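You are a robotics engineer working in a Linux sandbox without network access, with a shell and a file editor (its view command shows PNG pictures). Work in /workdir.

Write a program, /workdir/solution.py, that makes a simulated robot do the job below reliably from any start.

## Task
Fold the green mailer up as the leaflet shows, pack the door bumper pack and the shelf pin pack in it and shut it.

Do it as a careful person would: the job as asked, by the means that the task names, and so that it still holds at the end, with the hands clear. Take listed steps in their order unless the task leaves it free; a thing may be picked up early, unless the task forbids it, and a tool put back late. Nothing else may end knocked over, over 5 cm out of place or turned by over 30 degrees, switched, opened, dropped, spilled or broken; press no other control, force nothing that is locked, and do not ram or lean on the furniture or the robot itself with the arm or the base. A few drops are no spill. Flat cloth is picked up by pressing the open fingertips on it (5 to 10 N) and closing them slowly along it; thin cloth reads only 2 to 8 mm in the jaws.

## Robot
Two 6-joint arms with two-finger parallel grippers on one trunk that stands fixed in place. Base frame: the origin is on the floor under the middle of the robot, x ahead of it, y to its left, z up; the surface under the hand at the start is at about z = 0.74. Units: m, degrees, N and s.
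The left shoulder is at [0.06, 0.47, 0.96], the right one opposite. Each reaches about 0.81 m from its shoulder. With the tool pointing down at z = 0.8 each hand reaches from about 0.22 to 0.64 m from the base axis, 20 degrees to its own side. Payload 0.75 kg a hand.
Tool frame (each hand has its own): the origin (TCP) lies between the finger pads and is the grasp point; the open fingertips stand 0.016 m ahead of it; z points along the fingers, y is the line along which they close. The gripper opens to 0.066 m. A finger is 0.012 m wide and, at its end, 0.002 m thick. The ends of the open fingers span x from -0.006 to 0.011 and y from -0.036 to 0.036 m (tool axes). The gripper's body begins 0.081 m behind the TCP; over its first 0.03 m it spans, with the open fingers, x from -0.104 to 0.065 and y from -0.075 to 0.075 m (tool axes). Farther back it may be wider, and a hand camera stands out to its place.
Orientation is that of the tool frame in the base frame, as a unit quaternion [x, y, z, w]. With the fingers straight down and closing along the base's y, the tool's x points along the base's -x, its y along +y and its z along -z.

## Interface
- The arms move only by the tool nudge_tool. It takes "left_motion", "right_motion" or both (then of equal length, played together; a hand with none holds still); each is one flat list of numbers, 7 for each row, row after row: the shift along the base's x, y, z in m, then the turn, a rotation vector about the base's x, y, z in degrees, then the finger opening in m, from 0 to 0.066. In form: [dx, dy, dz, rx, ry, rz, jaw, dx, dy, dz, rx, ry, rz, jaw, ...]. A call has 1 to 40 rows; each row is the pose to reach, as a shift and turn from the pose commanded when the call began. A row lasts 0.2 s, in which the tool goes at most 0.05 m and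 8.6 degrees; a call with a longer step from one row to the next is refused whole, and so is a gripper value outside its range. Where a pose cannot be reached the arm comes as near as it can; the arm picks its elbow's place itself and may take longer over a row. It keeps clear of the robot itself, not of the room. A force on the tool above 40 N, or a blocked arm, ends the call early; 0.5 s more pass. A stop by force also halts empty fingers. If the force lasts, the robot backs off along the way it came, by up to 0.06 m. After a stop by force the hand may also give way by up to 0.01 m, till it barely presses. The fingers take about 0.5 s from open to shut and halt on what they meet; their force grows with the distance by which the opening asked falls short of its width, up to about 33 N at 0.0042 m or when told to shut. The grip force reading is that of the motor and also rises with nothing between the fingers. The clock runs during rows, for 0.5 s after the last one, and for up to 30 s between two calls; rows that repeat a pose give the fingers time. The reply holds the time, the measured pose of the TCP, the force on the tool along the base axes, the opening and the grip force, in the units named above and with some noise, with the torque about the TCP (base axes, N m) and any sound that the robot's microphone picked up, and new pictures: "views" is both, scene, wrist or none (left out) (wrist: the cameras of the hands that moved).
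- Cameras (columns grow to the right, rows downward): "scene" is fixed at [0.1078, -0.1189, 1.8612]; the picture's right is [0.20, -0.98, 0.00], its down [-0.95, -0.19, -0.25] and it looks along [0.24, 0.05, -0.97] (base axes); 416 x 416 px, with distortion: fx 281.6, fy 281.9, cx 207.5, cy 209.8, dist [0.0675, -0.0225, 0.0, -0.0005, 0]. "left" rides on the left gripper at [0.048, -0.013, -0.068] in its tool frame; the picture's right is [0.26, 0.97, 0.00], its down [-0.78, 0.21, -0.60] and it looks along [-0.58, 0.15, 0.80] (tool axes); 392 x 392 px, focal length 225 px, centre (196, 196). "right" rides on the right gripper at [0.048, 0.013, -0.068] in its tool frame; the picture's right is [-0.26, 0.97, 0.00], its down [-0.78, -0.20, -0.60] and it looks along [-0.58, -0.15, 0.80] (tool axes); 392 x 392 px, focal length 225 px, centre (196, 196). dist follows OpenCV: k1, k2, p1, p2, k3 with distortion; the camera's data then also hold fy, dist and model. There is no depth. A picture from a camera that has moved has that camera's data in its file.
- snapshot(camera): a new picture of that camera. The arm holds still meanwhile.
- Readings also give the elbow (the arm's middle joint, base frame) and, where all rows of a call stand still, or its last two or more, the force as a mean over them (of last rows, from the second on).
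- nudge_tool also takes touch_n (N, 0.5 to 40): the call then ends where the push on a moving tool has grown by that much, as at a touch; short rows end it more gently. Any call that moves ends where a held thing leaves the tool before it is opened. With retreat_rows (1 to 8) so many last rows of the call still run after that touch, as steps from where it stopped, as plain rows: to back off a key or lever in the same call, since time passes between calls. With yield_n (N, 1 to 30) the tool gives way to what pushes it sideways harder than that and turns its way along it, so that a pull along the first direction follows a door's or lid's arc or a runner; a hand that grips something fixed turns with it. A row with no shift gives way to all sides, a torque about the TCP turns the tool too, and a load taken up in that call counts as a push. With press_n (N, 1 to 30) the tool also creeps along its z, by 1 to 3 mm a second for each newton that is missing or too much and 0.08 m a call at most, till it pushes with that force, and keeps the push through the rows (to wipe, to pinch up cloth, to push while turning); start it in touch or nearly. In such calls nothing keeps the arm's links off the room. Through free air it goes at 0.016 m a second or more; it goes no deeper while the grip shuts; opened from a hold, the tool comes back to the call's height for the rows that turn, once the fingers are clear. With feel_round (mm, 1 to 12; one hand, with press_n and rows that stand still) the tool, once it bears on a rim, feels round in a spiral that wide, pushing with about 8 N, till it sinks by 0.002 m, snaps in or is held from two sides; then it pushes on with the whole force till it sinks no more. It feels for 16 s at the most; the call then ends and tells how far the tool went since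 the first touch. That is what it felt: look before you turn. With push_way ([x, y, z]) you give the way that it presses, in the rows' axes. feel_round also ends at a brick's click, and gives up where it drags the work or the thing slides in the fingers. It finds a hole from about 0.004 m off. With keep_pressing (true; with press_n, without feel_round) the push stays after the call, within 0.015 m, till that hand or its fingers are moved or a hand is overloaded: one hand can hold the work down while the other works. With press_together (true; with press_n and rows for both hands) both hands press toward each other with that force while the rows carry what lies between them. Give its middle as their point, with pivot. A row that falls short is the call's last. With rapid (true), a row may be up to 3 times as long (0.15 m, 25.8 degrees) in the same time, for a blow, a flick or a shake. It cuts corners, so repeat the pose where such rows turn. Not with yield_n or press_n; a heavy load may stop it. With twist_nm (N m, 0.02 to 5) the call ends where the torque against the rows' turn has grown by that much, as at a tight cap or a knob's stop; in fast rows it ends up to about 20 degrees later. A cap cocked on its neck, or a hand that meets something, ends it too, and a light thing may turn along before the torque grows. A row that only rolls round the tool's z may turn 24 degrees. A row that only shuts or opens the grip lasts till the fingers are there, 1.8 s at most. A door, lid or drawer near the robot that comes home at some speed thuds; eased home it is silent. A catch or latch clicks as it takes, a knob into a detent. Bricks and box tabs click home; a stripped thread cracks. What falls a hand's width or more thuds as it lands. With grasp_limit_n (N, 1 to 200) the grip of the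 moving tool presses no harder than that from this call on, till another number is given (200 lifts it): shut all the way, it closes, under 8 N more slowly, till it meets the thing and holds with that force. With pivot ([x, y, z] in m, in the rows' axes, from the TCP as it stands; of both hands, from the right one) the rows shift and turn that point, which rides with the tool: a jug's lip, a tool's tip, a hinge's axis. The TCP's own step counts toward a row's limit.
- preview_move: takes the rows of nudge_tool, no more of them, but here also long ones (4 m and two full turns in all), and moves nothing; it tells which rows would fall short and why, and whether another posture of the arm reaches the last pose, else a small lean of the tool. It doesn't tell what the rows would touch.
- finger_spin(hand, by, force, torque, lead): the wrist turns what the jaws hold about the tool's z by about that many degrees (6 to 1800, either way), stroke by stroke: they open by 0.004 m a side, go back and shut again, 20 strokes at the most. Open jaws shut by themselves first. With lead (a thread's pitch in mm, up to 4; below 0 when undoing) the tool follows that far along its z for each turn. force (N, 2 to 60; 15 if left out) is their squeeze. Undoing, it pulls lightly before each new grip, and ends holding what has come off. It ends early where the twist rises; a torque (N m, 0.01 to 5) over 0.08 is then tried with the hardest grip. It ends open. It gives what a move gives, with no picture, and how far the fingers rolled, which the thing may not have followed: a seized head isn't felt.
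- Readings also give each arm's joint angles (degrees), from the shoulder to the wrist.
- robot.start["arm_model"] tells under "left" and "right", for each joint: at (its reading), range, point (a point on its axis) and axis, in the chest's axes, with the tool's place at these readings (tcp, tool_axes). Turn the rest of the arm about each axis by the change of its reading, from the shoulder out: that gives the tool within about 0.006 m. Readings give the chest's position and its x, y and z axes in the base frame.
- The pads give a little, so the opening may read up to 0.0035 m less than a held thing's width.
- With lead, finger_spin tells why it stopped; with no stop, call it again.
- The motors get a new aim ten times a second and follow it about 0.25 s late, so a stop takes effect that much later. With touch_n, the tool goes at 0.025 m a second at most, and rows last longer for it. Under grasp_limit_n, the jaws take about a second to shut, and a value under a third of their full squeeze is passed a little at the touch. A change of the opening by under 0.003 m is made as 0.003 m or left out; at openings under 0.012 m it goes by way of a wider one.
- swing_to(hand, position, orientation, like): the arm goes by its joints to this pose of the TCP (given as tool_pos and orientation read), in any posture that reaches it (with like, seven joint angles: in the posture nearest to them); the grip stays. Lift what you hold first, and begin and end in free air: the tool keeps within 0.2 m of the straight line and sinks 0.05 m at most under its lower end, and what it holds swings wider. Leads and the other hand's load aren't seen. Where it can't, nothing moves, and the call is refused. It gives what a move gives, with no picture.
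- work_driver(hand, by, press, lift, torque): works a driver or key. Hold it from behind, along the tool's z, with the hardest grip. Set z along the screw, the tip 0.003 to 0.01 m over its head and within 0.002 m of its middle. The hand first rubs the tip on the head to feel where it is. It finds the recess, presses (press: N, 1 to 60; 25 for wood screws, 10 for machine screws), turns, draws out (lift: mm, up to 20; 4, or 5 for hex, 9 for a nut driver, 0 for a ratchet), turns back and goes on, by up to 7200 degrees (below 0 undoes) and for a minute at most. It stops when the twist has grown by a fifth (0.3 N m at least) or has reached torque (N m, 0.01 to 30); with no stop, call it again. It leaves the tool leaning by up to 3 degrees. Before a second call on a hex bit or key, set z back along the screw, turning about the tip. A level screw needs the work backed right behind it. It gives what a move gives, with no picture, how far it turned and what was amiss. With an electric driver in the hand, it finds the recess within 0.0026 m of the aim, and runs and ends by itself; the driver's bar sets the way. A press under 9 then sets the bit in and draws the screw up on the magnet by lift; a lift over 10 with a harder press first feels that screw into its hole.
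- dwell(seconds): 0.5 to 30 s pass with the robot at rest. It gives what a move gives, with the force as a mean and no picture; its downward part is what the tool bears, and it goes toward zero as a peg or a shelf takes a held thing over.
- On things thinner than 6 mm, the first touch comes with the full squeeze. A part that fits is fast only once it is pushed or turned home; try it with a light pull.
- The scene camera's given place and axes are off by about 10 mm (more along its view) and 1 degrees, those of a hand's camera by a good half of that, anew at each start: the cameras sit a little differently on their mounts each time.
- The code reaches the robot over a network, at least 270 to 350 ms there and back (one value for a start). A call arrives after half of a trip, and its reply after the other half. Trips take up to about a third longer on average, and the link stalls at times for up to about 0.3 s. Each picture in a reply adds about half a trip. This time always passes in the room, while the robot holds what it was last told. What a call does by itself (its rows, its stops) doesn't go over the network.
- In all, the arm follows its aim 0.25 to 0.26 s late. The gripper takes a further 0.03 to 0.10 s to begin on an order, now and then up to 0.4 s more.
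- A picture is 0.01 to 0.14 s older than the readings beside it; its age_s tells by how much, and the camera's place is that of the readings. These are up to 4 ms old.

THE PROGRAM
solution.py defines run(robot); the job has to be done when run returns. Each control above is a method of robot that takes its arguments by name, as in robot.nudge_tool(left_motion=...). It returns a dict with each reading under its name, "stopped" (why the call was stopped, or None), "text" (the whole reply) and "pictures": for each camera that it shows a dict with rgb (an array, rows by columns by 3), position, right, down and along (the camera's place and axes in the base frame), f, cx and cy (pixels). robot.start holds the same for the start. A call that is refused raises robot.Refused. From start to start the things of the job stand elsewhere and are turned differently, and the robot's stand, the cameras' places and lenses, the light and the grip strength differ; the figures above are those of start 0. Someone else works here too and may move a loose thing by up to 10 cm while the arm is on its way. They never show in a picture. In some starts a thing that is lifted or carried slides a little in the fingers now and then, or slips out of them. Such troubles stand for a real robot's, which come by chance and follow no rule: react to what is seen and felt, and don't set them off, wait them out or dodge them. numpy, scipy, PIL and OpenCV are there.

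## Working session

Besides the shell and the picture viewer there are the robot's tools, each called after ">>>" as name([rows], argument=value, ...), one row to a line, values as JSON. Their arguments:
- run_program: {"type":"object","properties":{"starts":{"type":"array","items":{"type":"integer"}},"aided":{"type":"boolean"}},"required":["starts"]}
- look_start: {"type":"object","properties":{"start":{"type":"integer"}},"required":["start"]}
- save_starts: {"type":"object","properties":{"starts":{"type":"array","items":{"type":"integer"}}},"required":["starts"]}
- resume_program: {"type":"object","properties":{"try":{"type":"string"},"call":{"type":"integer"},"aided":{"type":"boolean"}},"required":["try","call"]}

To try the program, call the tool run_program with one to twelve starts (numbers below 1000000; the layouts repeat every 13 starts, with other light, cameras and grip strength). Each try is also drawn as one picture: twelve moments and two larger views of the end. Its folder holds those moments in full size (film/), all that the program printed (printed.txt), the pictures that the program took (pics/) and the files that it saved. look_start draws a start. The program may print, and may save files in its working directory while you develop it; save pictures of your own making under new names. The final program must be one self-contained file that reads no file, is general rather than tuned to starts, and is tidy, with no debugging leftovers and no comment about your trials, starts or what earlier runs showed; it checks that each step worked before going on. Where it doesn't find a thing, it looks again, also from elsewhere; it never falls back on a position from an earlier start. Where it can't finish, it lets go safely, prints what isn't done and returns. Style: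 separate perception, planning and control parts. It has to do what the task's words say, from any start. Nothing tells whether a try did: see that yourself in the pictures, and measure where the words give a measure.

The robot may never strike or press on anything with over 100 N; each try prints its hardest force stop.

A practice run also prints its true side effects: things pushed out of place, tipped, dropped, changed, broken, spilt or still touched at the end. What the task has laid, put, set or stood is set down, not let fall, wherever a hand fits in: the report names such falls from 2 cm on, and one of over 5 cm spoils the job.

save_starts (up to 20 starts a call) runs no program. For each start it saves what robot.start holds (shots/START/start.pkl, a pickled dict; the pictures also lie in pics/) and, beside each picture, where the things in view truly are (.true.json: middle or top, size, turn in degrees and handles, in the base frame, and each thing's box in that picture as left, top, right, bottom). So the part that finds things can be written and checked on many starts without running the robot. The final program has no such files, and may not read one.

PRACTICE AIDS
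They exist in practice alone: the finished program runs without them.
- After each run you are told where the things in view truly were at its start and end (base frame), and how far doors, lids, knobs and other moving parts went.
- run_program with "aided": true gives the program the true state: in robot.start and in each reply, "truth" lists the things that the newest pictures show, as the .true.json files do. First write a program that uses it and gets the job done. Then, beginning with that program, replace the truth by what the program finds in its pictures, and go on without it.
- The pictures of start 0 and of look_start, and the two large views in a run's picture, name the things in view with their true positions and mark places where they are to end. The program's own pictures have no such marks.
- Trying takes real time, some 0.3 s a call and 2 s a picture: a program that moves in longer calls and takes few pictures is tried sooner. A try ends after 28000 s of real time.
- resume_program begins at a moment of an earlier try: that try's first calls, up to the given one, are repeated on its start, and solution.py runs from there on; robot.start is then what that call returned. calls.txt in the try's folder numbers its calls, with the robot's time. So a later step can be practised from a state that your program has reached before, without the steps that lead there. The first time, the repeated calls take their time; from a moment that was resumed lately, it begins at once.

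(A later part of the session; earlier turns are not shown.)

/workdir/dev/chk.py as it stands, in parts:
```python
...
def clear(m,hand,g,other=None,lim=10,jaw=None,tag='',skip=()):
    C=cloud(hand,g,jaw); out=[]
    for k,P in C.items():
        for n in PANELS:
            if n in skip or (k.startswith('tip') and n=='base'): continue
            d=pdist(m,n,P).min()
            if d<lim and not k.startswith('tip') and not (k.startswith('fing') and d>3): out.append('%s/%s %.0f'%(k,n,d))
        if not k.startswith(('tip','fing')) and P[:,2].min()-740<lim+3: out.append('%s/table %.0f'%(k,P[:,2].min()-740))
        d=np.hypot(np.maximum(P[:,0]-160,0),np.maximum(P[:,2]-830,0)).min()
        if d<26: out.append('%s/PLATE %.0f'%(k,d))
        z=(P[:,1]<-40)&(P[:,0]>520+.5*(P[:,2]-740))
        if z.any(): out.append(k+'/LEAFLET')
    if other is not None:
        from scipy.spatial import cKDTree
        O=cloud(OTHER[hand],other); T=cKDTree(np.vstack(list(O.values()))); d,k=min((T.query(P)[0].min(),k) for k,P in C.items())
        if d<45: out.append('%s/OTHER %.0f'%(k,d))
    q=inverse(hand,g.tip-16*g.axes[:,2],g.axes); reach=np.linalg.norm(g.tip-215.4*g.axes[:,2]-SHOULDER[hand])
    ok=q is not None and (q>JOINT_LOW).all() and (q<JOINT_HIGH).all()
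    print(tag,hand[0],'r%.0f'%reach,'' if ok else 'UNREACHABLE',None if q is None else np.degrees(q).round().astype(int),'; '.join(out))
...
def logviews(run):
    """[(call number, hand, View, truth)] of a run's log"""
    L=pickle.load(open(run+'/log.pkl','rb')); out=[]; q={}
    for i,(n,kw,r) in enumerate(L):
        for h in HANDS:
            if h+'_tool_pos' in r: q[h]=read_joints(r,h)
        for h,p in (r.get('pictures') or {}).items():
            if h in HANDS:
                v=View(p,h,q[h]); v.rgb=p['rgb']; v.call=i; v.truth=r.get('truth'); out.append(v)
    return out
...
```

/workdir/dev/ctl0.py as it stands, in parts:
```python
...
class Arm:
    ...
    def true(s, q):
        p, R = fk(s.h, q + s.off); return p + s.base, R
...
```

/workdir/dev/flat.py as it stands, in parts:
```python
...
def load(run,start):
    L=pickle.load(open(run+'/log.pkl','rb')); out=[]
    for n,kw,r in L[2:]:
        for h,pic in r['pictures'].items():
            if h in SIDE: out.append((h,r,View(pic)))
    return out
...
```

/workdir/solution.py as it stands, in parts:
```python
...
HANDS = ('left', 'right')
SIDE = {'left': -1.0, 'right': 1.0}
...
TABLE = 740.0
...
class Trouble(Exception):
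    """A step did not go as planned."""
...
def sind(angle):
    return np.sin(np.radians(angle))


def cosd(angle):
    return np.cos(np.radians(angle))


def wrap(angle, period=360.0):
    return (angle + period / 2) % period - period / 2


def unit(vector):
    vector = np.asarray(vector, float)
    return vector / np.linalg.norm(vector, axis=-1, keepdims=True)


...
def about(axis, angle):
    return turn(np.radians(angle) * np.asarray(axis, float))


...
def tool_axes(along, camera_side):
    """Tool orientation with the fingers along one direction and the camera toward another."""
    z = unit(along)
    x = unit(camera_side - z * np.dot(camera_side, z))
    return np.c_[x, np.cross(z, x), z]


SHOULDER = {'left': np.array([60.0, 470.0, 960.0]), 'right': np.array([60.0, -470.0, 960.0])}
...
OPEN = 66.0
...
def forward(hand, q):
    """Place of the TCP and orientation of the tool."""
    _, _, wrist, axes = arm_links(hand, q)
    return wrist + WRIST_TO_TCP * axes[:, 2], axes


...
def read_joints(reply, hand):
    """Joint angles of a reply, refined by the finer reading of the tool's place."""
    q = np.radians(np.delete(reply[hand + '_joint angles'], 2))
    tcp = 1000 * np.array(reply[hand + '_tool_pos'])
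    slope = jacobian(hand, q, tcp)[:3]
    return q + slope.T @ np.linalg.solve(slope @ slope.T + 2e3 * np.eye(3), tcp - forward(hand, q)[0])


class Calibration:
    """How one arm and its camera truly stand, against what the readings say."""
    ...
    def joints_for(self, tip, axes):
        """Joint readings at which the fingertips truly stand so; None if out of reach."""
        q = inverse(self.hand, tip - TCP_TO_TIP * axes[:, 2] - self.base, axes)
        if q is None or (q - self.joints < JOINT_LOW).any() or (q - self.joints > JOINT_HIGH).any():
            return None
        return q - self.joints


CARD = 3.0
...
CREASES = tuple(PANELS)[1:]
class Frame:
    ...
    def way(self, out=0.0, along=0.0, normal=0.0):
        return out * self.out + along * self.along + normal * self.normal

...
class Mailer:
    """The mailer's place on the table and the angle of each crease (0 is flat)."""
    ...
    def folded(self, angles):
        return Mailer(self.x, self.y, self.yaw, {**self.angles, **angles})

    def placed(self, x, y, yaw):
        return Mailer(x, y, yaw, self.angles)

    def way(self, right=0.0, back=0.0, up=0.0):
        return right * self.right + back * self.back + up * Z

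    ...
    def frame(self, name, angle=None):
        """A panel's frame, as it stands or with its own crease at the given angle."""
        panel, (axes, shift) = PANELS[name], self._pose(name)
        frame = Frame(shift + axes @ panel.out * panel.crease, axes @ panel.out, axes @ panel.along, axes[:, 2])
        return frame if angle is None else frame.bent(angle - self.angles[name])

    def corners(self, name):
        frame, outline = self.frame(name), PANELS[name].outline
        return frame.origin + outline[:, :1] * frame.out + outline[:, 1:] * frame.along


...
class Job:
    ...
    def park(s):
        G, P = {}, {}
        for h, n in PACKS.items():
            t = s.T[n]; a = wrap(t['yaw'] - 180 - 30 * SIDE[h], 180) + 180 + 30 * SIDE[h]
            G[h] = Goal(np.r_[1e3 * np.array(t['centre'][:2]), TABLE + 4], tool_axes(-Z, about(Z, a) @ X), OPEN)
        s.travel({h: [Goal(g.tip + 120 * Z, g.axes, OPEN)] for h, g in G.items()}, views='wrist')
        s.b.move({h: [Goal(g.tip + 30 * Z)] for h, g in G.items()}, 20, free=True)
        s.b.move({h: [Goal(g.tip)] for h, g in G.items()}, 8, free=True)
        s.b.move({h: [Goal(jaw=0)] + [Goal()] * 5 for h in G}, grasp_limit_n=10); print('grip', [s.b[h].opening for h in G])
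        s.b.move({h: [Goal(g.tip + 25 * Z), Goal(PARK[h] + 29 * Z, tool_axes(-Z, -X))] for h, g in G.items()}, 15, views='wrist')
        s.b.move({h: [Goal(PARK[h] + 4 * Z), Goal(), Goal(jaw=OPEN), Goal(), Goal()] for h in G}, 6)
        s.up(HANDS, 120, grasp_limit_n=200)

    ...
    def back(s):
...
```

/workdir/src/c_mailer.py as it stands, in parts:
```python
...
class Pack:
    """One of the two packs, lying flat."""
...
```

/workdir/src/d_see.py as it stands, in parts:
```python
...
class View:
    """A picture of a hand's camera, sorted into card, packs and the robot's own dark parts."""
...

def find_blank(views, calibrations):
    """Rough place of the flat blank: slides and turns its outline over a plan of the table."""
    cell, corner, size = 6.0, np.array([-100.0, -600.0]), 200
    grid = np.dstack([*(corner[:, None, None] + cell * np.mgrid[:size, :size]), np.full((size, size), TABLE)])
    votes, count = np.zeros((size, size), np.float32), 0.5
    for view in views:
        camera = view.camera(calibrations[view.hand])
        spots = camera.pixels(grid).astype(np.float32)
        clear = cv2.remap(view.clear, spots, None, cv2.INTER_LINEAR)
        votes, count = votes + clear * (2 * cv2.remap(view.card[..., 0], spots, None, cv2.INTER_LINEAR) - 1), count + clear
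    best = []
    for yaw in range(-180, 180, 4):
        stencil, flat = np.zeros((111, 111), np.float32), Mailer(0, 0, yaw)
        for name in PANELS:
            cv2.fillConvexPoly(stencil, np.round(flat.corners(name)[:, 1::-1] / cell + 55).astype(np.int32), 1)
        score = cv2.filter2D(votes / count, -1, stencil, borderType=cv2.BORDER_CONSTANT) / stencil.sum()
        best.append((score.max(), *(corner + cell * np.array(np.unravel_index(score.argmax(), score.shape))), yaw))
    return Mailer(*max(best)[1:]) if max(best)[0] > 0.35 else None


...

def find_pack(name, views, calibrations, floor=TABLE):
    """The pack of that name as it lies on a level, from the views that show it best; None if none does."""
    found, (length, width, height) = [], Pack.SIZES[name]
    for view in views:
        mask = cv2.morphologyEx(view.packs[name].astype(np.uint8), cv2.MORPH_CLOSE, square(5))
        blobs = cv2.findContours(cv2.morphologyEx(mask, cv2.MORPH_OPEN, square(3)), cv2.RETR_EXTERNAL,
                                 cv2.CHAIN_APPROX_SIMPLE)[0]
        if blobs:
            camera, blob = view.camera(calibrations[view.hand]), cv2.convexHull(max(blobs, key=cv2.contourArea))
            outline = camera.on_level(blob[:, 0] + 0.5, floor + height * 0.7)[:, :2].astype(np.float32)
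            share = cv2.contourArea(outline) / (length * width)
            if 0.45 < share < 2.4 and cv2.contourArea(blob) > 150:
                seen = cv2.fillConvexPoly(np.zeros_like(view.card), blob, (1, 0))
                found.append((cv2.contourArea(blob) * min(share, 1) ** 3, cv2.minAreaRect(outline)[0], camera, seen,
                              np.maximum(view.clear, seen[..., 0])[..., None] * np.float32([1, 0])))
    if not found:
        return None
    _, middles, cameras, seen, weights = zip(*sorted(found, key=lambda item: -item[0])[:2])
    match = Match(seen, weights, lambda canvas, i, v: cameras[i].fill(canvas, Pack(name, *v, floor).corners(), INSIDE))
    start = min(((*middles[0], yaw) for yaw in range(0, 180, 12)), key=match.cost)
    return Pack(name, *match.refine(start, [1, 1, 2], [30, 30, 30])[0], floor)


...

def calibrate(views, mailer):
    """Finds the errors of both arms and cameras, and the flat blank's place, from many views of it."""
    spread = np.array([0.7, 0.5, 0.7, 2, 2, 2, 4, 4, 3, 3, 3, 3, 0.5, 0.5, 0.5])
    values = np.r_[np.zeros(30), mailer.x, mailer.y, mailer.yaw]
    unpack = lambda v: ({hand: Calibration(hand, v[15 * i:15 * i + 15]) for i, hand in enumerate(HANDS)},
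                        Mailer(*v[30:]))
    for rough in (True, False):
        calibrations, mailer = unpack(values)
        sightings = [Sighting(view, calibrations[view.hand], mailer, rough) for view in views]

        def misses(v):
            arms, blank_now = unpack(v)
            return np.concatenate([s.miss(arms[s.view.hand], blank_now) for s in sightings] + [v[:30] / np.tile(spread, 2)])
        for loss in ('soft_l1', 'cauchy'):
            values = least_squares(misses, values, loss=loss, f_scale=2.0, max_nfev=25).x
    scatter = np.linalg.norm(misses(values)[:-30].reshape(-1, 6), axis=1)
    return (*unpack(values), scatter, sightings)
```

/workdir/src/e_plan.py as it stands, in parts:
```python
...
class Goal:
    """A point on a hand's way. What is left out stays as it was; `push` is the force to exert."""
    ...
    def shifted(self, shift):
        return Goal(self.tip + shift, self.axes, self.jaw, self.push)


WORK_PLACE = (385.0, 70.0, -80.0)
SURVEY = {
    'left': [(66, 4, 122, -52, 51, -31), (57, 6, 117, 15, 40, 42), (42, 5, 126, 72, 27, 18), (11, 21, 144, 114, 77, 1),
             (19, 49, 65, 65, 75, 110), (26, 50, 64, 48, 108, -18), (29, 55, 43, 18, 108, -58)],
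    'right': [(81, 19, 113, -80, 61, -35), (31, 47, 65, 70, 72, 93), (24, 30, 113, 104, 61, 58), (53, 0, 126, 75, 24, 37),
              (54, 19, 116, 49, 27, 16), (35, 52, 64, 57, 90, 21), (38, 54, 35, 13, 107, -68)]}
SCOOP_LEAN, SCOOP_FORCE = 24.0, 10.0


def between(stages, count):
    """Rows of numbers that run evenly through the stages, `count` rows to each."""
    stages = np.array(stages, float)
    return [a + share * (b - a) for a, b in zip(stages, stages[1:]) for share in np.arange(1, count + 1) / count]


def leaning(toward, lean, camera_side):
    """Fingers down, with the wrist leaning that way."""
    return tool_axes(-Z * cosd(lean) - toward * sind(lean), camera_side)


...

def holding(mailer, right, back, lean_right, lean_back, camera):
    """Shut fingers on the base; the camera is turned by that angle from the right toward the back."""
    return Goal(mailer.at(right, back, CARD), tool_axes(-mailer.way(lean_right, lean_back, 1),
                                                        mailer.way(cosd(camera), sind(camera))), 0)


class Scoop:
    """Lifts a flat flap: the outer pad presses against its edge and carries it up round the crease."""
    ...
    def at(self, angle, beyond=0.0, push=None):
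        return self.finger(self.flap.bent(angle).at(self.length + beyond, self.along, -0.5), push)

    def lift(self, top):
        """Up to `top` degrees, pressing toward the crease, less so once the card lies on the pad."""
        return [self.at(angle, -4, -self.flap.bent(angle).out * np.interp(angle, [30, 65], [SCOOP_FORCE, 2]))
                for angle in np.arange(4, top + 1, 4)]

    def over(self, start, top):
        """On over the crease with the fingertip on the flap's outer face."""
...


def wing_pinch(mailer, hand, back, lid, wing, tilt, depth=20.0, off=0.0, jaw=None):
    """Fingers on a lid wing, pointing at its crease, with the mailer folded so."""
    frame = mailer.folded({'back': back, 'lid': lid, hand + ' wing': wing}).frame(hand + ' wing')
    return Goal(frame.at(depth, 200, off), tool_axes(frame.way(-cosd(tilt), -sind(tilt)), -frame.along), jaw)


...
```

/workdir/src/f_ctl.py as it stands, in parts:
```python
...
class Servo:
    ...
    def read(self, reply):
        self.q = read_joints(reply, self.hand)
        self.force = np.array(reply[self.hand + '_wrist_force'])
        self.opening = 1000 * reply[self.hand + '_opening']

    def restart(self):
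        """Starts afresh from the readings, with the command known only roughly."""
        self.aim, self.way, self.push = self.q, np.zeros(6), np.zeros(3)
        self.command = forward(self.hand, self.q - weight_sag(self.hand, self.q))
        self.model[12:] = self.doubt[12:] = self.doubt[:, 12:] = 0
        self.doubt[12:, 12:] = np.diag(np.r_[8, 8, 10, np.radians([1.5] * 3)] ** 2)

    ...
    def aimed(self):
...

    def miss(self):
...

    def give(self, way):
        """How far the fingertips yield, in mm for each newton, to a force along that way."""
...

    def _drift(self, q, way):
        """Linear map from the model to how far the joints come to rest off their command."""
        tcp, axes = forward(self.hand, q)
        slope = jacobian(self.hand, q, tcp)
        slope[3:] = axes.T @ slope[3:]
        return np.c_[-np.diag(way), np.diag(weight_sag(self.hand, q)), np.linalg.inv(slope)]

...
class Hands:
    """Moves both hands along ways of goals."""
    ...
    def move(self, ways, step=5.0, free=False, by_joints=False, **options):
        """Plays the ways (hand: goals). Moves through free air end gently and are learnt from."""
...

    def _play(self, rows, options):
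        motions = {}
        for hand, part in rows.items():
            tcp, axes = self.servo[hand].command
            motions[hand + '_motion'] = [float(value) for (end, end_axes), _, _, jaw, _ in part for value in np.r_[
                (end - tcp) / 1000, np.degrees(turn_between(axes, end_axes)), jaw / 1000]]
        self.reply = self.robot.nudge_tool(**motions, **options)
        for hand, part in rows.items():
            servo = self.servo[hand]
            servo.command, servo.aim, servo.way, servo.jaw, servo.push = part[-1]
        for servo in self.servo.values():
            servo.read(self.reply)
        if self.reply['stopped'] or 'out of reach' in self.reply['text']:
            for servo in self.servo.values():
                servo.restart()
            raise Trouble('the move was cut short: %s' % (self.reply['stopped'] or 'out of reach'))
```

```bash
cd /workdir; cat dev/pick.py; cat runs/019_start4/out.txt | cut -c1-200 | head -30; cat runs/020_start4/calls.txt | head -30 | tr '\n' ';'; cat runs/020_start4/printed.txt | head -20 | cut -c1-300
```

```text
exec(open('dev/chk.py').read())
import itertools
rng=np.random.default_rng(1); S=pickle.load(open('shots/4/start.pkl','rb'))
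spread=np.array([0.7,0.5,0.7,2,2,2,4,4,3,3,3,3,.5,.5,.5])
def safe(h,q):
    p,R=forward(h,q); P=np.vstack([b@R.T+p+16*R[:,2] for b in hand_parts(h,66).values()])
    return P[:,2].min()>800 and (-SIDE[h]*(P[:,1]-40)).min()>25 and not ((P[:,0]<200)&(P[:,2]<875)).any() and not ((P[:,1]<-30)&(P[:,0]>480+.5*(P[:,2]-740))).any() and P[:,0].max()<640
for h in HANDS:
    v=View(S['pictures'][h],h,read_joints(S,h)); p,R=forward(h,v.q); mp,mR=R.T@(v.as_read.place-p),R.T@v.as_read.axes
    C=[]
    while len(C)<350:
        T=np.array([380,40,740])+rng.normal(size=3)*[25,25,0]; az=rng.uniform(0,360); el=rng.uniform(42,90); d=np.array([cosd(el)*cosd(az),cosd(el)*sind(az),sind(el)])
        cp=T+d*rng.uniform(220,330); A=tool_axes(-d,rng.normal(size=3)); R=A@mR.T; p=cp-R@mp; q=inverse(h,p,R)
        if q is None or (q<JOINT_LOW+.2).any() or (q>JOINT_HIGH-.2).any() or abs(q[5])>2.2 or abs(q[3])>2.2 or q[2]<.6 or not safe(h,q) or not all(safe(h,q+t*(inverse(h,np.array([340,40-SIDE[h]*240,990.]),tool_axes(-Z,-X))-q)) for t in np.linspace(0,1,8)): continue
        q=np.radians(np.round(np.degrees(q))); p,R=forward(h,q); v.q=q; v.as_read=Camera(p+R@mp,R@mR,225,np.array([196.,196])); c0=v.camera(Calibration(h))
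        J=[]
        for e in np.eye(15)*.1:
            c=v.camera(Calibration(h,e)); w=turn_between(c0.axes,c.axes); J.append(np.r_[np.degrees(w),c.place-c0.moved(T,turn(w),0).place]/.1)
        J=np.array(J).T/np.array([.14,.14,.07,.35,.35,.5])[:,None]; C.append((q,J.T@J))
    W=[]
    for x,y,a in itertools.product((300,450),(40,40-SIDE[h]*230),(-Z-.2*Y*-SIDE[h],-Z+.9*Y*SIDE[h],-Z+.4*X)):
        q=inverse(h,np.array([x,y,760.]),tool_axes(a,-X))
        if q is not None: W.append(np.array([(Calibration(h,e).tip(q)[0]-Calibration(h).tip(q)[0])/.1 for e in np.eye(15)*.1]).T)
    G=sum(w.T@w for w in W)/len(W); H0=np.diag(spread**-2.); cost=lambda ks:np.sqrt(np.trace(G@np.linalg.inv(H0+sum(C[k][1] for k in ks))))
    N=7; ks=list(range(N))
    for it in range(3):
        for i in range(N): ks[i]=min(range(len(C)),key=lambda k:cost(ks[:i]+[k]+ks[i+1:])+(9 if any(np.abs(C[k][0]-C[j][0]).sum()<.7 for j in ks[:i]+ks[i+1:]) else 0))
    Q=[C[k][0] for k in ks]; home=inverse(h,np.array([340,40-SIDE[h]*240,990.]),tool_axes(-Z,-X)); Q=[home]+Q
    D=np.array([[np.abs(a-b)@[1,1,1,.5,1,.5]+50*(not all(safe(h,a+t*(b-a)) for t in np.linspace(0,1,12))) for b in Q] for a in Q])
    o=min(itertools.permutations(range(1,N+1)),key=lambda o:sum(D[a,b] for a,b in zip((0,)+o,o+(0,))))
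    print(h,'tip error %.2f'%cost(ks),'travel',np.array([D[a,b] for a,b in zip((0,)+o,o+(0,))]),[tuple(int(x) for x in np.round(np.degrees(Q[k]))) for k in o])
look @333.8 38.0 -94.4 
grip [48.800000000000004, 44.4]
38 pressed @334 38 -94.4  miss [-0.9  0.5 -0.3] F [3.9 3.1 5.5] op 0.0 
41 dragged @378 73 -86.1  miss [-1.7 -0.3  0.6] F [-0.9 -1.7 -1.1] op 0.0 
look @379.0 72.9 -86.1 
look @378.0 71.2 -86.1 
78 scoop left wing @378 71 -86.1  miss [-2.6 -0.2 -3.1] F [-2.6 -4.5 -0.8] op 65.8 
81 ready @378 71 -86.1  miss [-0.4  1.7  2.6] F [-2.4 -3.9  1.3] op 65.8 
84 pinched @378 71 -86.1  miss [-0.4  0.1  0.8] F [ 0.2 -0.6  1.6] op 0.0 
86 (20, 3, 35, 5) @378 70 -86.1  miss [-0.2  0.7  0.8] F [ 0.7  4.8 -3.3] op 0.0 
90 (45, 5, 10, 12) @378 70 -86.1  miss [-0.4 -0.9  0.5] F [-0.3 -3.5  2. ] op 0.0 
93 (70, 0, -10, 15) @378 70 -86.1  miss [ 0.2 -0.1 -0.5] F [ 0.8 -1.5 -2.7] op 0.0 
96 (85, -35, -10, 18) @378 70 -86.1  miss [ 0.1 -0.5  1.3] F [-0.6 -4.1  1.5] op 0.0 
99 (120, -55, 0, 22) @378 70 -86.1  miss [-0.6  0.8  1.8] F [ 0.1  2.8 -2.7] op 0.0 
101 (140, -63, 0, 24) @378 70 -86.1  miss [-0.9  0.4  2.5] F [ 0.3  4.6 -2.1] op 0.0 
104 (158, -70, 0, 25) @378 70 -86.1  miss [-1.2  1.2  1.8] F [ 1.3  2.5 -3.3] op 0.0 
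113 (125, -55, 0, 22) @378 70 -86.1  miss [ 0.2 -2.2  0.3] F [-1.3 -3.6  1.5] op 0.0 
117 (92, -40, 0, 18) @378 70 -86.1  miss [-0.6 -3.5 -0.5] F [-1.6 -2.8  1.2] op 0.0 
look @378.0 70.2 -86.1 
look @378.0 70.9 -86.0 
1 0.2 s snapshot;2 0.7 s snapshot;3 1.1 s snapshot;4 8.0 s nudge_tool;5 10.5 s nudge_tool;6 12.6 s nudge_tool;7 14.6 s nudge_tool;8 20.3 s nudge_tool;9 23.4 s nudge_tool;10 26.0 s nudge_tool;11 32.1 s nudge_tool;12 34.2 s nudge_tool;13 36.3 s nudge_tool;14 37.9 s nudge_tool;15 41.0 s nudge_tool;16 44.1 s nudge_tool;17 44.5 s snapshot;18 44.9 s snapshot;19 45.4 s snapshot;20 52.6 s nudge_tool;21 54.6 s nudge_tool;22 56.7 s nudge_tool;23 59.3 s nudge_tool;24 59.6 s snapshot;25 60.0 s snapshot;26 60.5 s snapshot;27 60.9 s snapshot;28 61.4 s snapshot;29 68.2 s nudge_tool;30 70.5 s nudge_tool;Traceback (most recent call last):
  File "solution.py", line 566, in run
    _run0(spy)
    ~~~~~^^^^^
  File "solution.py", line 542, in run
    j.travel({h: [Goal(g.tip + 25 * Z, g.axes, OPEN)]}); b.move({h: [G(6, 7, lean)]}, 6, free=True)
    ~~~~~~~~^^^^^^^^^^^^^^^^^^^^^^^^^^^^^^^^^^^^^^^^^^^
  File "solution.py", line 467, in travel
    s.b.move(ways, 30, free=True, by_joints=True, **o)
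    ~~~~~~~~^^^^^^^^^^^^^^^^^^^^^^^^^^^^^^^^^^^^^^^^^^
  File "solution.py", line 382, in move
    paths = {hand: self.path(hand, goals, step, by_joints) for hand, goals in ways.items()}
                   ~~~~~~~~~^^^^^^^^^^^^^^^^^^^^^^^^^^^^^^
  File "solution.py", line 367, in path
    raise Trouble('the %s hand cannot reach %s' % (hand, np.round(end)))
<run_path>.Trouble: the left hand cannot reach [588. 177. 768.]

(30, 12, 18, 30, 0) dn(6.4,-0.5) F1,15 edge1 in(4.9,-0.4) F12,20 edge1 up(-4.1,10.3) F0,-4 edge11 in2(-4.4,10.5) F6,1 edge11  @381 64 -91.7 w0.7 b-0.0
```

```bash
cd /workdir
python3 - <<'E'
import re
p='src/e_plan.py'; s=open(p).read()
s=s.replace("WORK_PLACE = (385.0, 70.0, -80.0)\n","""WALL_PLACE, BOX_PLACE = (412.0, 85.0, -78.0), (350.0, 0.0, -90.0)
PACK_OF = {'left': 'shelf pin pack', 'right': 'door bumper pack'}
PARKING = {'left': (340.0, 450.0), 'right': (360.0, -375.0)}
DOWN = tool_axes(-Z, -X)
""")
s=s.replace('''def holding(''','''def outward(hand):
    return -SIDE[hand] * Y


def viewing(hand, target, toward, distance, camera_side=-X):
    """The open hand's camera looks at the target from that direction, past the fingertips."""
    ray = unit([-0.31, -0.08 * SIDE[hand], 0.95])
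    axes = tool_axes(-toward, camera_side) @ tool_axes(ray, X).T
    return Goal(target + distance * unit(toward) - axes @ [48, 13 * SIDE[hand], -84], axes, OPEN, 0 * Z)


def overview(mailer, hand):
    return viewing(hand, mailer.at(45 * SIDE[hand], 45, 30), Z + 0.42 * outward(hand) - 0.3 * X, 340)


def drag_route(mailer, place):
    """Places of the mailer on its way: sideways first, so that the lid stays away from the table's back."""
    stages = [(mailer.x, mailer.y, place[2] + wrap(mailer.yaw - place[2])), (min(mailer.x, place[0]), *place[1:]), place]
    if np.hypot(mailer.x - place[0], mailer.y - place[1]) < 40:
        del stages[1]
    return [mailer] + [mailer.placed(*stage) for stage in between(stages, 6)]


def drag_way(route, hand, camera_side):
    """Shut fingers ride on the flat outer side wall, where they stay best within reach."""
    spots = [[mailer.at(120 * SIDE[hand], back, CARD) for mailer in route] for back in (0, 15, -15, 30, -30, 45, -45)]
    best = min(spots, key=lambda way: max(45, *(abs(spot[0] - 365) for spot in way)))
    return [Goal(spot, leaning(outward(hand), 22, camera_side), 0) for spot in best]


def pack_grasps(pack, hand):
    """Both ways to take a pack by its long sides, the easier one first."""
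    long_side = about(Z, pack.yaw) @ X
    long_side = long_side * np.sign(long_side @ (0.6 * outward(hand) - X) + 1e-9)
    return [Goal(pack.foot + 4 * Z, tool_axes(-Z, way * long_side), OPEN) for way in (1, -1)]


def holding(''')
open(p,'w').write(s)
p='src/f_ctl.py'; s=open(p).read()
s=s.replace('''    def _play(''','''    def reachable(self, hand, goals):
        return all(self.servo[hand].calibration.joints_for(goal.tip, goal.axes) is not None for goal in goals)

    def travel(self, goals):
        """By the joints, through free air, to one goal for each hand."""
        self.move({hand: [goal] for hand, goal in goals.items()}, 30, free=True, by_joints=True)

    def withdraw(self, hands, way=60 * Z, **options):
        """Stops pushing and backs off."""
        self.move({hand: [Goal(push=0 * Z), Goal(self.servo[hand].aimed()[0] + way)] for hand in hands}, 20,
                  free=True, **options)

    def approach(self, goals, above=100.0, gap=6.0):
        """Comes down to just over the goals."""
        self.travel({hand: goal.shifted(above * Z) for hand, goal in goals.items()})
        for height, step in ((gap + 18, 25), (gap, 7)):
            self.move({hand: [goal.shifted(height * Z)] for hand, goal in goals.items()}, step, free=True)

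    def press(self, goals, force, above=100.0):
        self.approach(goals, above)
        self.move({hand: [goal, Goal(push=-force * Z)] for hand, goal in goals.items()}, 4)

    def view(self, hand):
        return View(self.robot.snapshot(camera=hand)['pictures'][hand], hand, self.servo[hand].q)

    def calibrations(self):
        return {hand: servo.calibration for hand, servo in self.servo.items()}

    def _play(''')
open(p,'w').write(s)
E
cat > src/g_job.py <<'E'
# ======================================================================= the job

class Job:
    def __init__(self, robot):
        self.hands, self.mailer, self.packs = Hands(robot), None, {}

    def steps(self):
        return [('find the mailer', self.survey), ('clear the packs away', self.park_packs),
                ('bring the blank within reach', self.place_blank), ('fold the back wall', self.back_wall),
                ('fold the front wall', self.front_wall)]

    # ------------------------------------------------------------------- looking

    def views_from(self, goals):
        self.hands.travel(goals)
        return [self.hands.view(hand) for hand in goals]

    def survey(self):
        """Looks at the flat blank from many sides, which also tells how arms and cameras truly stand."""
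        hands = self.hands
        views = self.views_from({hand: Goal(np.array([340, 40, 990]) + 240 * outward(hand), DOWN, OPEN) for hand in HANDS})
        for poses in zip(*(SURVEY[hand] for hand in HANDS)):
            views += self.views_from({hand: Goal(*hands[hand].calibration.tip(np.radians(q))) for hand, q in zip(HANDS, poses)})
        rough = find_blank(views, hands.calibrations())
        if rough is None:
            raise Trouble('the mailer is not to be seen')
        calibrations, self.mailer, self.scatter, _ = calibrate(views[2:], rough)
        for hand in HANDS:
            hands[hand].calibration = calibrations[hand]
        self.packs = {name: find_pack(name, views, calibrations) for name in Pack.SIZES}

    def look(self, creases=(), drift=4.0):
        """Both hands go up and see how the mailer lies."""
        views = self.views_from({hand: overview(self.mailer, hand) for hand in HANDS})
        self.mailer, _ = track(views, self.hands.calibrations(), self.mailer, dict(creases), drift=drift)

    def seek_pack(self, hand):
        """Looks closely at the hand's pack; where it is not at its last place, searches that side of the table."""
        name = PACK_OF[hand]
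        last = [self.packs[name].foot] if self.packs[name] else []
        for spot in last + [np.array([x, 0, TABLE]) + y * outward(hand) for y in (330, 460, 180) for x in (350, 520)]:
            pack = None
            for distance in (300,) * (not last or spot is not last[0]) + (210,):
                toward = Z + 0.25 * unit((SHOULDER[hand] - spot) * (1, 1, 0))
                pack = find_pack(name, self.views_from({hand: viewing(hand, spot, toward, distance)}), self.hands.calibrations())
                if pack is None:
                    break
                spot = pack.foot
            if pack:
                self.packs[name] = pack
                return pack
        raise Trouble('the %s is not to be seen' % name)

    # ------------------------------------------------------------------- the packs

    def pick_up(self, hand):
        """Takes the hand's pack by its long sides."""
        hands = self.hands
        for _ in range(4):
            pack = self.seek_pack(hand)
            grasp = next((goal for goal in pack_grasps(pack, hand) if hands.reachable(hand, [goal])), None)
            if grasp is None:
                raise Trouble('the %s is out of reach' % pack.name)
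            hands.approach({hand: grasp}, 70, 18)
            hands.move({hand: [grasp]}, 6, free=True)
            hands.move({hand: [Goal(jaw=0)] + [Goal()] * 5}, grasp_limit_n=10)
            if abs(hands[hand].opening - pack.size[1] + 1) < 4:
                return grasp
            hands.move({hand: [Goal(jaw=OPEN), Goal(), Goal()]})
            hands.withdraw([hand], 90 * Z)
        raise Trouble('the %s cannot be taken' % PACK_OF[hand])

    def park_packs(self):
        hands = self.hands
        self.look()
        for hand in HANDS:
            name, place = PACK_OF[hand], np.r_[PARKING[hand], TABLE]
            pack = self.packs[name] or self.seek_pack(hand)
            if ((pack.corners() - place) @ outward(hand)).min() > -65:
                continue
            grasp = self.pick_up(hand)
            hands.move({hand: [grasp.shifted(12 * Z), Goal(place + 16 * Z, DOWN)]}, 15)
            hands.move({hand: [Goal(place + 4 * Z), Goal(), Goal(jaw=OPEN), Goal(), Goal()]}, 5)
            hands.withdraw([hand], 120 * Z, grasp_limit_n=200)
            self.packs[name] = Pack(name, *PARKING[hand], 0)

    # ------------------------------------------------------------------- folding

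    def drag(self, place, camera_side):
        """Slides the mailer to that place under two fingertips."""
        hands = self.hands
        for _ in range(4):
            mailer = self.mailer
            if np.hypot(mailer.x - place[0], mailer.y - place[1]) < 9 and abs(wrap(mailer.yaw - place[2])) < 3:
                return
            ways = {hand: drag_way(drag_route(mailer, place), hand, camera_side) for hand in HANDS}
            hands.press({hand: way[0] for hand, way in ways.items()}, 8)
            hands.move(ways, 15)
            hands.move({hand: [way[-1].shifted(-hands[hand].miss() * (1, 1, 0))] for hand, way in ways.items()})
            hands.withdraw(HANDS, 100 * Z)
            self.mailer = mailer.placed(*place)
            self.look(drift=20)
        raise Trouble('the mailer does not slide into place')

    def place_blank(self):
        self.look()
        self.drag(WALL_PLACE, -X)

    def scoop(self, hand, scoop, top):
        hands = self.hands
        start = scoop.at(0, 5)
        hands.approach({hand: start})
        hands.move({hand: [start, Goal(push=-3 * Z), Goal()]}, 2)
        wind_up = SCOOP_FORCE * hands[hand].give(scoop.flap.out)
        hands.move({hand: [scoop.at(0, -wind_up - 4), Goal()]}, 3)
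        hands[hand].regard(scoop.at(0, -4, -SCOOP_FORCE * scoop.flap.out))
        self.note('wound', hand)
        hands.move({hand: scoop.lift(top)}, 12)
        self.note('lifted', hand)

    def back_wall(self):
        hands, mailer = self.hands, self.mailer
        hands.press({'right': holding(mailer, 0, 45, 0.45, -0.5, 58)}, 28)
        scoop = Scoop(mailer.frame('left wing', 0), 54.3, 198, -mailer.back)
        self.scoop('left', scoop, 64)
        pinch = lambda *stage, **more: wing_pinch(mailer, 'left', *stage, **more)
        hands.move({'left': [pinch(0, 0, 66, 0, off=OPEN / 2 - 2.5, push=0 * Z)]}, 6)
        hands.move({'left': [pinch(0, 0, 66, 0, off=max(jaw / 2 - 2.5, 0), jaw=jaw) for jaw in (55, 44, 33, 22, 11, 0, 0, 0)]}, 8)
        self.note('pinched', 'left')
        hands.withdraw(['right'], 15 * Z)
        hands.press({'right': holding(mailer, 19, -27, 0.27, -0.57, 58)}, 24, 25)
        last = CRANK[0]
        for stage in CRANK[1:]:
            hands.move({'left': [pinch(*row) for row in between([last, stage], 6)]}, 8)
            self.note(stage, 'left')
            last = stage
            if stage[0] == 160:
                hands.robot.dwell(seconds=5)
        hands.move({'left': [Goal(jaw=40), Goal(), Goal(), pinch(*last, depth=85)]}, 15)
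        hands.withdraw(['right'], 80 * Z - 40 * mailer.back)
        self.mailer = mailer.folded({'back': 90, 'lid': -40, 'left wing': 10})
        self.look({'back': 20, 'lid': 20, 'left wing': 20})

    def front_wall(self):
        hands, mailer = self.hands, self.mailer
        hands.press({'right': holding(mailer, 79, 23, 0.6, -0.11, -120)}, 28)
        scoop = Scoop(mailer.frame('front', 0), 62.6, -45, -mailer.right)
        self.scoop('left', scoop, 64)
        hands.move({'left': scoop.over(64, 160)}, 8)
        self.note('over', 'left')
        hands.robot.dwell(seconds=5)
        hands.move({'left': scoop.over(64, 160)[:3:-1]}, 12)
        self.note('back', 'left')
        hands.withdraw(HANDS, 70 * Z)
        self.mailer = mailer.folded({'front': 90})
        self.look({'front': 20, 'back': 5, 'lid': 5})
E
python3 - <<'E'
p='/workdir/src/e_plan.py'; s=open(p).read()
s=s.replace("depth=20.0, off=0.0, jaw=None):","depth=22.0, off=0.0, jaw=None, push=None):").replace("frame.at(depth, 200, off), tool_axes(frame.way(-cosd(tilt), -sind(tilt)), -frame.along), jaw)","frame.at(depth, 198, off), tool_axes(frame.way(-cosd(tilt), -sind(tilt)), -frame.along), jaw, push)")
s=s.replace("SCOOP_LEAN, SCOOP_FORCE = 24.0, 10.0\n","""SCOOP_LEAN, SCOOP_FORCE = 24.0, 10.0
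CRANK = [(0, 0, 66, 0), (20, 3, 45, 5), (45, 5, 10, 12), (70, 0, -10, 15), (85, -35, -10, 18), (120, -55, 0, 22),
         (160, -70, 0, 25), (120, -55, 0, 22), (92, -40, 0, 18)]
""")
open(p,'w').write(s)
p='/workdir/src/f_ctl.py'; s=open(p).read()
s=s.replace('''    def _drift(''','''    def regard(self, goal):
        """Takes the present command as that of this goal, which the arm's give makes much the same."""
        self.aim, self.push = self.calibration.joints_for(goal.tip, goal.axes), goal.push

    def _drift(''')
open(p,'w').write(s)
E
cat > dev/h.py <<'E'

# ---- development harness
import pickle as _pk, builtins as _bi, traceback as _tb, base64 as _b64, zlib as _zl
np.set_printoptions(precision=1, suppress=True, linewidth=200)
TN = lambda n: n + ' wall' if n.split()[-1] in ('front', 'back', 'outer', 'inner') else n.replace('tuck', 'tuck flap').replace('top', 'wall top').replace('wing', 'lid wing')
AB = lambda n: ''.join(w[0] for w in n.split()) if ' ' in n else n
_out, _log, _T, _ck = [], [], {}, {}
def print(*a, **k): _out.append(' '.join(str(x) for x in a))
def _truth(r): return {t['name'].replace('green mailer ', ''): t for t in r.get('truth') or []}
def _fmt(m, names=CREASES): return '@%.0f %.0f %.1f ' % (m.x, m.y, m.yaw) + ' '.join('%s=%.0f' % (AB(n), m[n]) for n in names if abs(m[n]) > 1.5)
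class _Spy:
    def __init__(s, robot):
        s._r = robot; s.start = robot.start; s.Refused = robot.Refused; s.n = 0; s.dry = getattr(robot, 'dry', None) is True; s.fresh = {}
        _log.append(('start', {}, robot.start, 0)); _T.update(_truth(robot.start))
    def __getattr__(s, n):
        f = getattr(s._r, n)
        def g(**kw):
            r = f(**kw); s.n += 1; _log.append((n, kw, r, s.n)); T = _truth(r); _T.update(T); s.fresh.update(T)
            for w in ('click', 'thud', 'crack', 'tear', 'snap', 'crunch'):
                if n != 'snapshot' and w in r.get('text', ''): i = r['text'].index(w); print('   sound', s.n, r['text'][max(i - 25, 0):i + 30].replace('\n', ' ')); break
            return r
        return g
def _true_mailer(m, T):
    if 'green mailer' not in _T: return m
    t = _T['green mailer']; m = m.placed(1e3 * t['centre'][0], 1e3 * t['centre'][1], t['yaw']).folded({n: T[TN(n)]['now'] for n in CREASES if TN(n) in T})
    ks = [n for n in ('front', 'back', 'left outer', 'right outer') if TN(n) in T]
    if ks: m = m.placed(*least_squares(lambda p: np.r_[np.concatenate([m.placed(*p).frame(n).origin[:2] - 1e3 * np.array(T[TN(n)]['pivot'][:2]) for n in ks]), p[0] - m.x, p[1] - m.y, p[2] - m.yaw], [m.x, m.y, m.yaw]).x)
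    return m
def _note(s, tag, hand=None, cams=None):
    r = s.hands.robot
    if r.dry: return
    r.fresh = {}
    for c in cams or ([hand] if hand else ['scene']): r.snapshot(camera=c)
    m = _true_mailer(s.mailer, r.fresh); M = np.array([m.right, m.back, Z]); tilt = r.fresh.get('green mailer', {}).get('tilt')
    print(r.n, tag, _fmt(m, [n for n in CREASES if TN(n) in r.fresh]), 'TILT%d' % tilt if tilt else '', *([] if hand is None else ['| miss', M @ s.hands[hand].miss(), 'F', M @ s.hands[hand].force, 'op %.1f' % s.hands[hand].opening]))
Job.note = _note
_track = track; _looks = []
def track(views, cals, mailer, *a, **k):
    r = _job.hands.robot
    if r.dry: return mailer, dict.fromkeys(CREASES, 1.0)
    _looks.append(dict(n=r.n, nv=len(views), m=(mailer.x, mailer.y, mailer.yaw, mailer.angles), a=a, k=k, cal={h: c.values for h, c in cals.items()}, q=[v.q for v in views]))
    if _T:
        t = _true_mailer(mailer, _T); _looks[-1]['true'] = (t.x, t.y, t.yaw, t.angles)
    if TRUE_EYES and _T:
        print(r.n, 'TRUE', _fmt(t)); return t, dict.fromkeys(CREASES, 1.0)
    m, d = _track(views, cals, mailer, *a, **k)
    if _T: print(r.n, 'SEEN', _fmt(m), '| err %.1f %.1f %.1f' % (m.x - t.x, m.y - t.y, m.yaw - t.yaw), ' '.join('%s%+.0f' % (AB(n), m[n] - t[n]) for n in CREASES if abs(m[n] - t[n]) > 3))
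    else: print(r.n, 'SEEN', _fmt(m))
    return m, d
def _save(j):
    S = {h: {**j.hands[h].__dict__, 'calibration': j.hands[h].calibration.values} for h in HANDS}; m = j.mailer
    return dict(n=j.hands.robot.n, S=S, m=m and (m.x, m.y, m.yaw, m.angles), P={k: p and (*p.foot[:2], p.yaw, p.foot[2]) for k, p in j.packs.items()}, T=dict(_T),
                X={k: v for k, v in j.__dict__.items() if k not in ('hands', 'mailer', 'packs')})
def _load(j, c):
    for h in HANDS: j.hands[h].__dict__.update(c['S'][h]); j.hands[h].calibration = Calibration(h, c['S'][h]['calibration'])
    j.mailer = c['m'] and Mailer(*c['m']); j.packs = {k: p and Pack(k, *p) for k, p in c['P'].items()}; j.hands.robot.n = c['n']; _T.update(c['T']); j.__dict__.update(c['X'])
def run(robot):
    global _job
    spy = _Spy(robot); c = CHECKPOINT and _pk.loads(_zl.decompress(_b64.b64decode(CHECKPOINT)))
    if c and 'left_tool_pos' not in spy.start:
        spy.start = dict(spy.start)
        for h in HANDS: spy.start.update({h + '_joint angles': np.insert(np.degrees(c['S'][h]['q']), 2, 0), h + '_tool_pos': forward(h, c['S'][h]['q'])[0] / 1e3, h + '_wrist_force': [0, 0, 0], h + '_opening': 0})
    try:
        j = _job = Job(spy)
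        if c: _load(j, c)
        if spy.dry: robot.attach(j)
        steps = j.steps(); i = FIRST
        for i, (name, step) in list(enumerate(steps))[FIRST:LAST + 1]:
            _ck[i] = _pk.dumps(_save(j)); print('== step', i, name, 'call', spy.n, 't %.0f' % j.hands.reply.get('time', 0))
            step()
            if i == 0 and not spy.dry: print('cal', *[j.hands[h].calibration.values for h in HANDS], 'scatter', j.scatter, _fmt(j.mailer), [(p.foot[:2], round(p.yaw)) for p in j.packs.values() if p])
        _ck[i + 1] = _pk.dumps(_save(j)); print('== end call', spy.n, 't %.0f' % j.hands.reply.get('time', 0))
    except BaseException:
        t = _tb.format_exc(); print(t[-700:]); _bi.print(t[-300:])
    finally:
        if not spy.dry:
            _pk.dump(_log, open('log.pkl', 'wb')); _pk.dump(_ck, open('ck.pkl', 'wb')); _pk.dump(_looks, open('looks.pkl', 'wb')); open('out.txt', 'w').write('\n'.join(_out) + '\n')
E
cat > dev/build.py <<'E'
# build.py FIRST LAST [run folder with checkpoint] [true] [x=extra.py]
import sys,glob,pickle,zlib,base64
a=sys.argv[1:]; first,last=int(a[0]),int(a[1]); run=next((x for x in a[2:] if x[0].isdigit()),None); ck=None
if run:
    run=glob.glob('/workdir/runs/%s*'%run)[0]; raw=pickle.load(open(run+'/ck.pkl','rb'))[first]; ck=base64.b64encode(zlib.compress(raw)).decode(); print('resume',run.split('/')[-1],'call',pickle.loads(raw)['n'])
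src=''.join(open(f).read() for f in sorted(glob.glob('/workdir/src/[a-g]_*.py')))
ex=''.join(open(x[2:]).read() for x in a if x.startswith('x='))
open('/workdir/solution.py','w').write(src+'\nFIRST, LAST, TRUE_EYES, CHECKPOINT = %r\n'%((first,last,'true' in a,ck),)+open('/workdir/dev/h.py').read()+ex)
E
cat > dev/dry.py <<'E'
# dry run: a robot with play that checks the rows and the clearances; eyes return what is expected
import sys,pickle,numpy as np
from scipy.spatial import cKDTree
from scipy.spatial.transform import Rotation as Rot
g={}; exec(compile(open('/workdir/solution.py').read(),'solution.py','exec'),g)
c={}; exec(open('/workdir/dev/chk.py').read(),c); H=('left','right'); N=int(sys.argv[1]) if len(sys.argv)>1 else 4
SK={}
def skin(h,jaw):
    k=(h,round(jaw/4)*4)
    if k not in SK:
        out,names=[],[]
        for n,b in c['hand_parts'](h,k[1]).items():
            m=7 if n in('rail','body','d405','fing+','fing-') else 3; t=np.linspace(0,1,m); e=sum((x.ravel()%1==0)*1 for x in np.meshgrid(t,t,t)); P=c['_samp'](b,m)[e>=2]; out.append(P); names+=[n.strip('+-')]*len(P)
        SK[k]=np.vstack(out),np.array(names)
    return SK[k]
class Fake:
    class Refused(Exception): pass
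    dry=True
    def __init__(s,n):
        s.start=pickle.load(open(f'/workdir/shots/{n}/start.pkl','rb')); s.r=dict(s.start); s.n=0
    def attach(s,j):
        s.j=j; s.q={h:j.hands[h].q for h in H}; s.p={}; s.R={}; s.jaw={h:j.hands[h].jaw for h in H}
        for h in H: s.p[h],s.R[h]=j.hands[h].command; s.put(h)
        s.off={h:j.hands[h].model[12:].copy() for h in H}
    def put(s,h):
        q=s.q[h]; p,R=g['forward'](h,q); s.r[h+'_tool_pos']=list(p/1e3); s.r[h+'_joint angles']=list(np.insert(np.degrees(q),2,0)); s.r[h+'_opening']=s.jaw[h]/1e3
    def check(s,W):
        P={}; m=s.j.mailer; m=getattr(s.j,'shape',None) or m
        def w(k,d,lim):
            if d<lim: W[k]=min(W.get(k,99),d)
        for h in H:
            tip,R=s.j.hands[h].calibration.tip(s.q[h]); S,nm=skin(h,s.jaw[h]); A=P[h]=S@R.T+tip; hi=~np.isin(nm,['tip','fing'])
            w(h[0]+'/table',A[hi,2].min()-740,10); w(h[0]+'/PLATE',np.hypot(np.maximum(A[:,0]-160,0),np.maximum(A[:,2]-830,0)).min(),24)
            z=A[:,1]<-40
            if z.any(): w(h[0]+'/LEAFLET',(520+.5*(A[z,2]-740)-A[z,0]).min(),0)
            w(h[0]+'/elbow',np.degrees(s.q[h][2]),28)
            if m is not None and A[:,2].min()<1010:
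                for n in g['PANELS']:
                    if n=='base' or m.corners(n)[:,2].max()<748: continue
                    d=c['pdist'](m,n,A); i=np.where(hi,d-6,d).argmin(); w('%s.%s/%s'%(h[0],nm[i],g['AB'](n)),d[i],10 if hi[i] else 3)
        w('HANDS',cKDTree(P['left']).query(P['right'],distance_upper_bound=60)[0].min(),30)
    def nudge_tool(s,**kw):
        s.r=dict(s.r); s.n+=1; D=np.radians([.17,.72,.43,.25,.2,.2]); M={h:np.array(kw[h+'_motion']).reshape(-1,7) for h in H if h+'_motion' in kw}; W={}; end={}
        for h,m in M.items():
            mm=np.r_[np.zeros((1,7)),m]; assert np.linalg.norm(np.diff(mm[:,:3],axis=0),axis=1).max()<=.05; assert 0<=m[:,6].min() and m[:,6].max()<=.066
            rr=Rot.from_rotvec(mm[:,3:6],degrees=True); a=np.degrees((rr[1:]*rr[:-1].inv()).magnitude()).max(); assert a<=8.6,a
        for i in range(len(m)):
            for h,m in M.items():
                p=s.p[h]+1e3*m[i,:3]; R=Rot.from_rotvec(m[i,3:6],degrees=True).as_matrix()@s.R[h]; end[h]=p,R
                q=g['inverse'](h,p+s.off[h][:3],R@g['turn'](s.off[h][3:]),s.q[h]); q=q+g['weight_sag'](h,q); sv=s.j.hands[h]
                s.q[h]=np.clip(s.q[h],q-D,q+D); s.jaw[h]=1e3*m[i,6]
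            if i%2==0 or i==len(m)-1: s.check(W)
        for h in M:
            s.p[h],s.R[h]=end[h]; s.put(h)
            if s.jaw[h]==0 and kw.get('grasp_limit_n',200)<200: s.held=h
            if s.jaw[h]>0 and getattr(s,'held',0)==h: s.held=None
            if getattr(s,'held',0)==h: s.r[h+'_opening']=(44 if h=='left' else 49)/1e3
        if W:
            import traceback; fr=[f for f in traceback.extract_stack() if f.filename=='solution.py' and hasattr(g['Job'],f.name)]
            g['print']('  ',s.n,'>'.join(f.name for f in fr),fr[-1].line[:50] if fr[-1].line else '','::',' '.join('%s %.0f'%kv for kv in W.items()))
        s.r['time']+=.2*len(m)+.9; s.r['text']=''; s.r['stopped']=None
        return s.r
    def snapshot(s,camera): return s.start
    def dwell(s,seconds): s.r['time']+=seconds; return s.r
f=Fake(N); T={t['name']:t for t in __import__('json').load(open(f'/workdir/shots/{N}/pics/000_scene.true.json'))} if 0 else None
g['View']=lambda *a:None
g['find_blank']=lambda *a:g['Mailer'](*c['TP'][N])
g['calibrate']=lambda v,m:({h:g['Calibration'](h) for h in H},m,0,0)
g['find_pack']=lambda name,*a,**k:f.j.packs.get(name) or g['Pack'](name,*((400,-295,30) if name[0]=='d' else (365,353,100)))
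g['run'](f); print('\n'.join(l[:210] for l in g['_out'])); print('dry',f.n,'calls',round(f.r['time']),'s')
E
python3 -c "
import pickle;print(pickle.load(open('/workdir/dev/truepose.pkl','rb'))[4])"; python3 dev/build.py 0 4 true; time python3 dev/dry.py 4
```

```text
[333.74875827  37.92874182 -94.39630171]
== step 0 find the mailer call 0 t 0
== step 1 clear the packs away call 26 t 64
== step 2 bring the blank within reach call 50 t 122
== step 3 fold the back wall call 63 t 148
   43 back_wall hands.press({'right': holding(mailer, 0, 45, 0.45, :: r/table -1
   44 back_wall>scoop hands.approach({hand: start}) :: r/table -1
   45 back_wall>scoop hands.approach({hand: start}) :: r/table -1
   46 back_wall>scoop hands.approach({hand: start}) :: r/table -1
   47 back_wall>scoop hands.move({hand: [start, Goal(push=-3 * Z), Goal( :: r/table -1
   48 back_wall>scoop hands.move({hand: [scoop.at(0, -wind_up - 4), Goal :: r/table -1
   49 back_wall>scoop hands.move({hand: scoop.lift(top)}, 12) :: r/table -1
   50 back_wall hands.move({'left': [pinch(0, 0, 66, 0, off=OPEN / :: r/table -1
   51 back_wall hands.move({'left': [pinch(0, 0, 66, 0, off=max(ja :: r/table -1
   52 back_wall hands.withdraw(['right'], 15 * Z) :: r/table 5
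== step 4 fold the front wall call 94 t 238
   70 front_wall hands.press({'right': holding(mailer, 79, 23, 0.6, :: r.d405/rw 8
   71 front_wall hands.press({'right': holding(mailer, 79, 23, 0.6, :: r.d405/rw 9 r/LEAFLET -1 r.rail/lid 9 r.d405/rbe 9 r.rail/rw 9
   72 front_wall>scoop hands.approach({hand: start}) :: r/LEAFLET -1 r.rail/lid 9 r.d405/rbe 9 r.rail/rw 9
   73 front_wall>scoop hands.approach({hand: start}) :: r/LEAFLET -1 r.rail/lid 9 r.d405/rbe 9 r.rail/rw 9
   74 front_wall>scoop hands.approach({hand: start}) :: r/LEAFLET -1 r.rail/lid 9 r.d405/rbe 9 r.rail/rw 9
   75 front_wall>scoop hands.move({hand: [start, Goal(push=-3 * Z), Goal( :: r/LEAFLET -1 r.rail/lid 9 r.d405/rbe 9 r.rail/rw 9
   76 front_wall>scoop hands.move({hand: [scoop.at(0, -wind_up - 4), Goal :: r/LEAFLET -1 r.rail/lid 9 r.d405/rbe 9 r.rail/rw 9
   77 front_wall>scoop hands.move({hand: scoop.lift(top)}, 12) :: r/LEAFLET -1 r.rail/lid 9 r.d405/rbe 9 r.rail/rw 9
   78 front_wall hands.move({'left': scoop.over(64, 160)}, 8) :: r/LEAFLET -1 r.rail/lid 9 r.d405/rbe 9 r.rail/rw 9
   79 front_wall hands.move({'left': scoop.over(64, 160)[:3:-1]}, 1 :: r/LEAFLET -1 r.rail/lid 9 r.d405/rbe 9 r.rail/rw 9
   80 front_wall hands.withdraw(HANDS, 70 * Z) :: r/LEAFLET -0
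== end call 111 t 290
dry 81 calls 290 s
real	0m3.337s
user	0m3.402s
sys	0m0.076s
```

```bash
cd /workdir; python3 - <<'E'
p='dev/dry.py'; s=open(p).read()
s=s.replace("A=P[h]=S@R.T+tip; hi","A=P[h]=S@R.T+tip; A+=max(0,740-A[nm=='tip',2].min())*g['Z']; hi")
s=s.replace("""        if W:
""","""        if W and set(W)!=getattr(s,'W',0):
            s.W=set(W)
""")
open(p,'w').write(s)
E
python3 dev/dry.py 4; for n in 1 2 3 10 12; do python3 dev/build.py 0 2 true;  python3 dev/dry.py $n | grep -v ==; done; python3 dev/build.py 0 4 true
```

```text
== step 0 find the mailer call 0 t 0
== step 1 clear the packs away call 26 t 64
== step 2 bring the blank within reach call 50 t 122
== step 3 fold the back wall call 63 t 148
== step 4 fold the front wall call 94 t 238
   70 front_wall hands.press({'right': holding(mailer, 79, 23, 0.6, :: r.d405/rw 8
== end call 111 t 290
dry 81 calls 290 s
   37 place_blank>drag hands.move({hand: [way[-1].shifted(-hands[hand].mi :: r/LEAFLET -4
dry 39 calls 149 s
dry 41 calls 163 s
dry 39 calls 156 s
   37 place_blank>drag hands.move({hand: [way[-1].shifted(-hands[hand].mi :: r/LEAFLET -4
dry 39 calls 151 s
   33 place_blank>drag hands.press({hand: way[0] for hand, way in ways.it :: r/LEAFLET -9
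dry 39 calls 150 s
```

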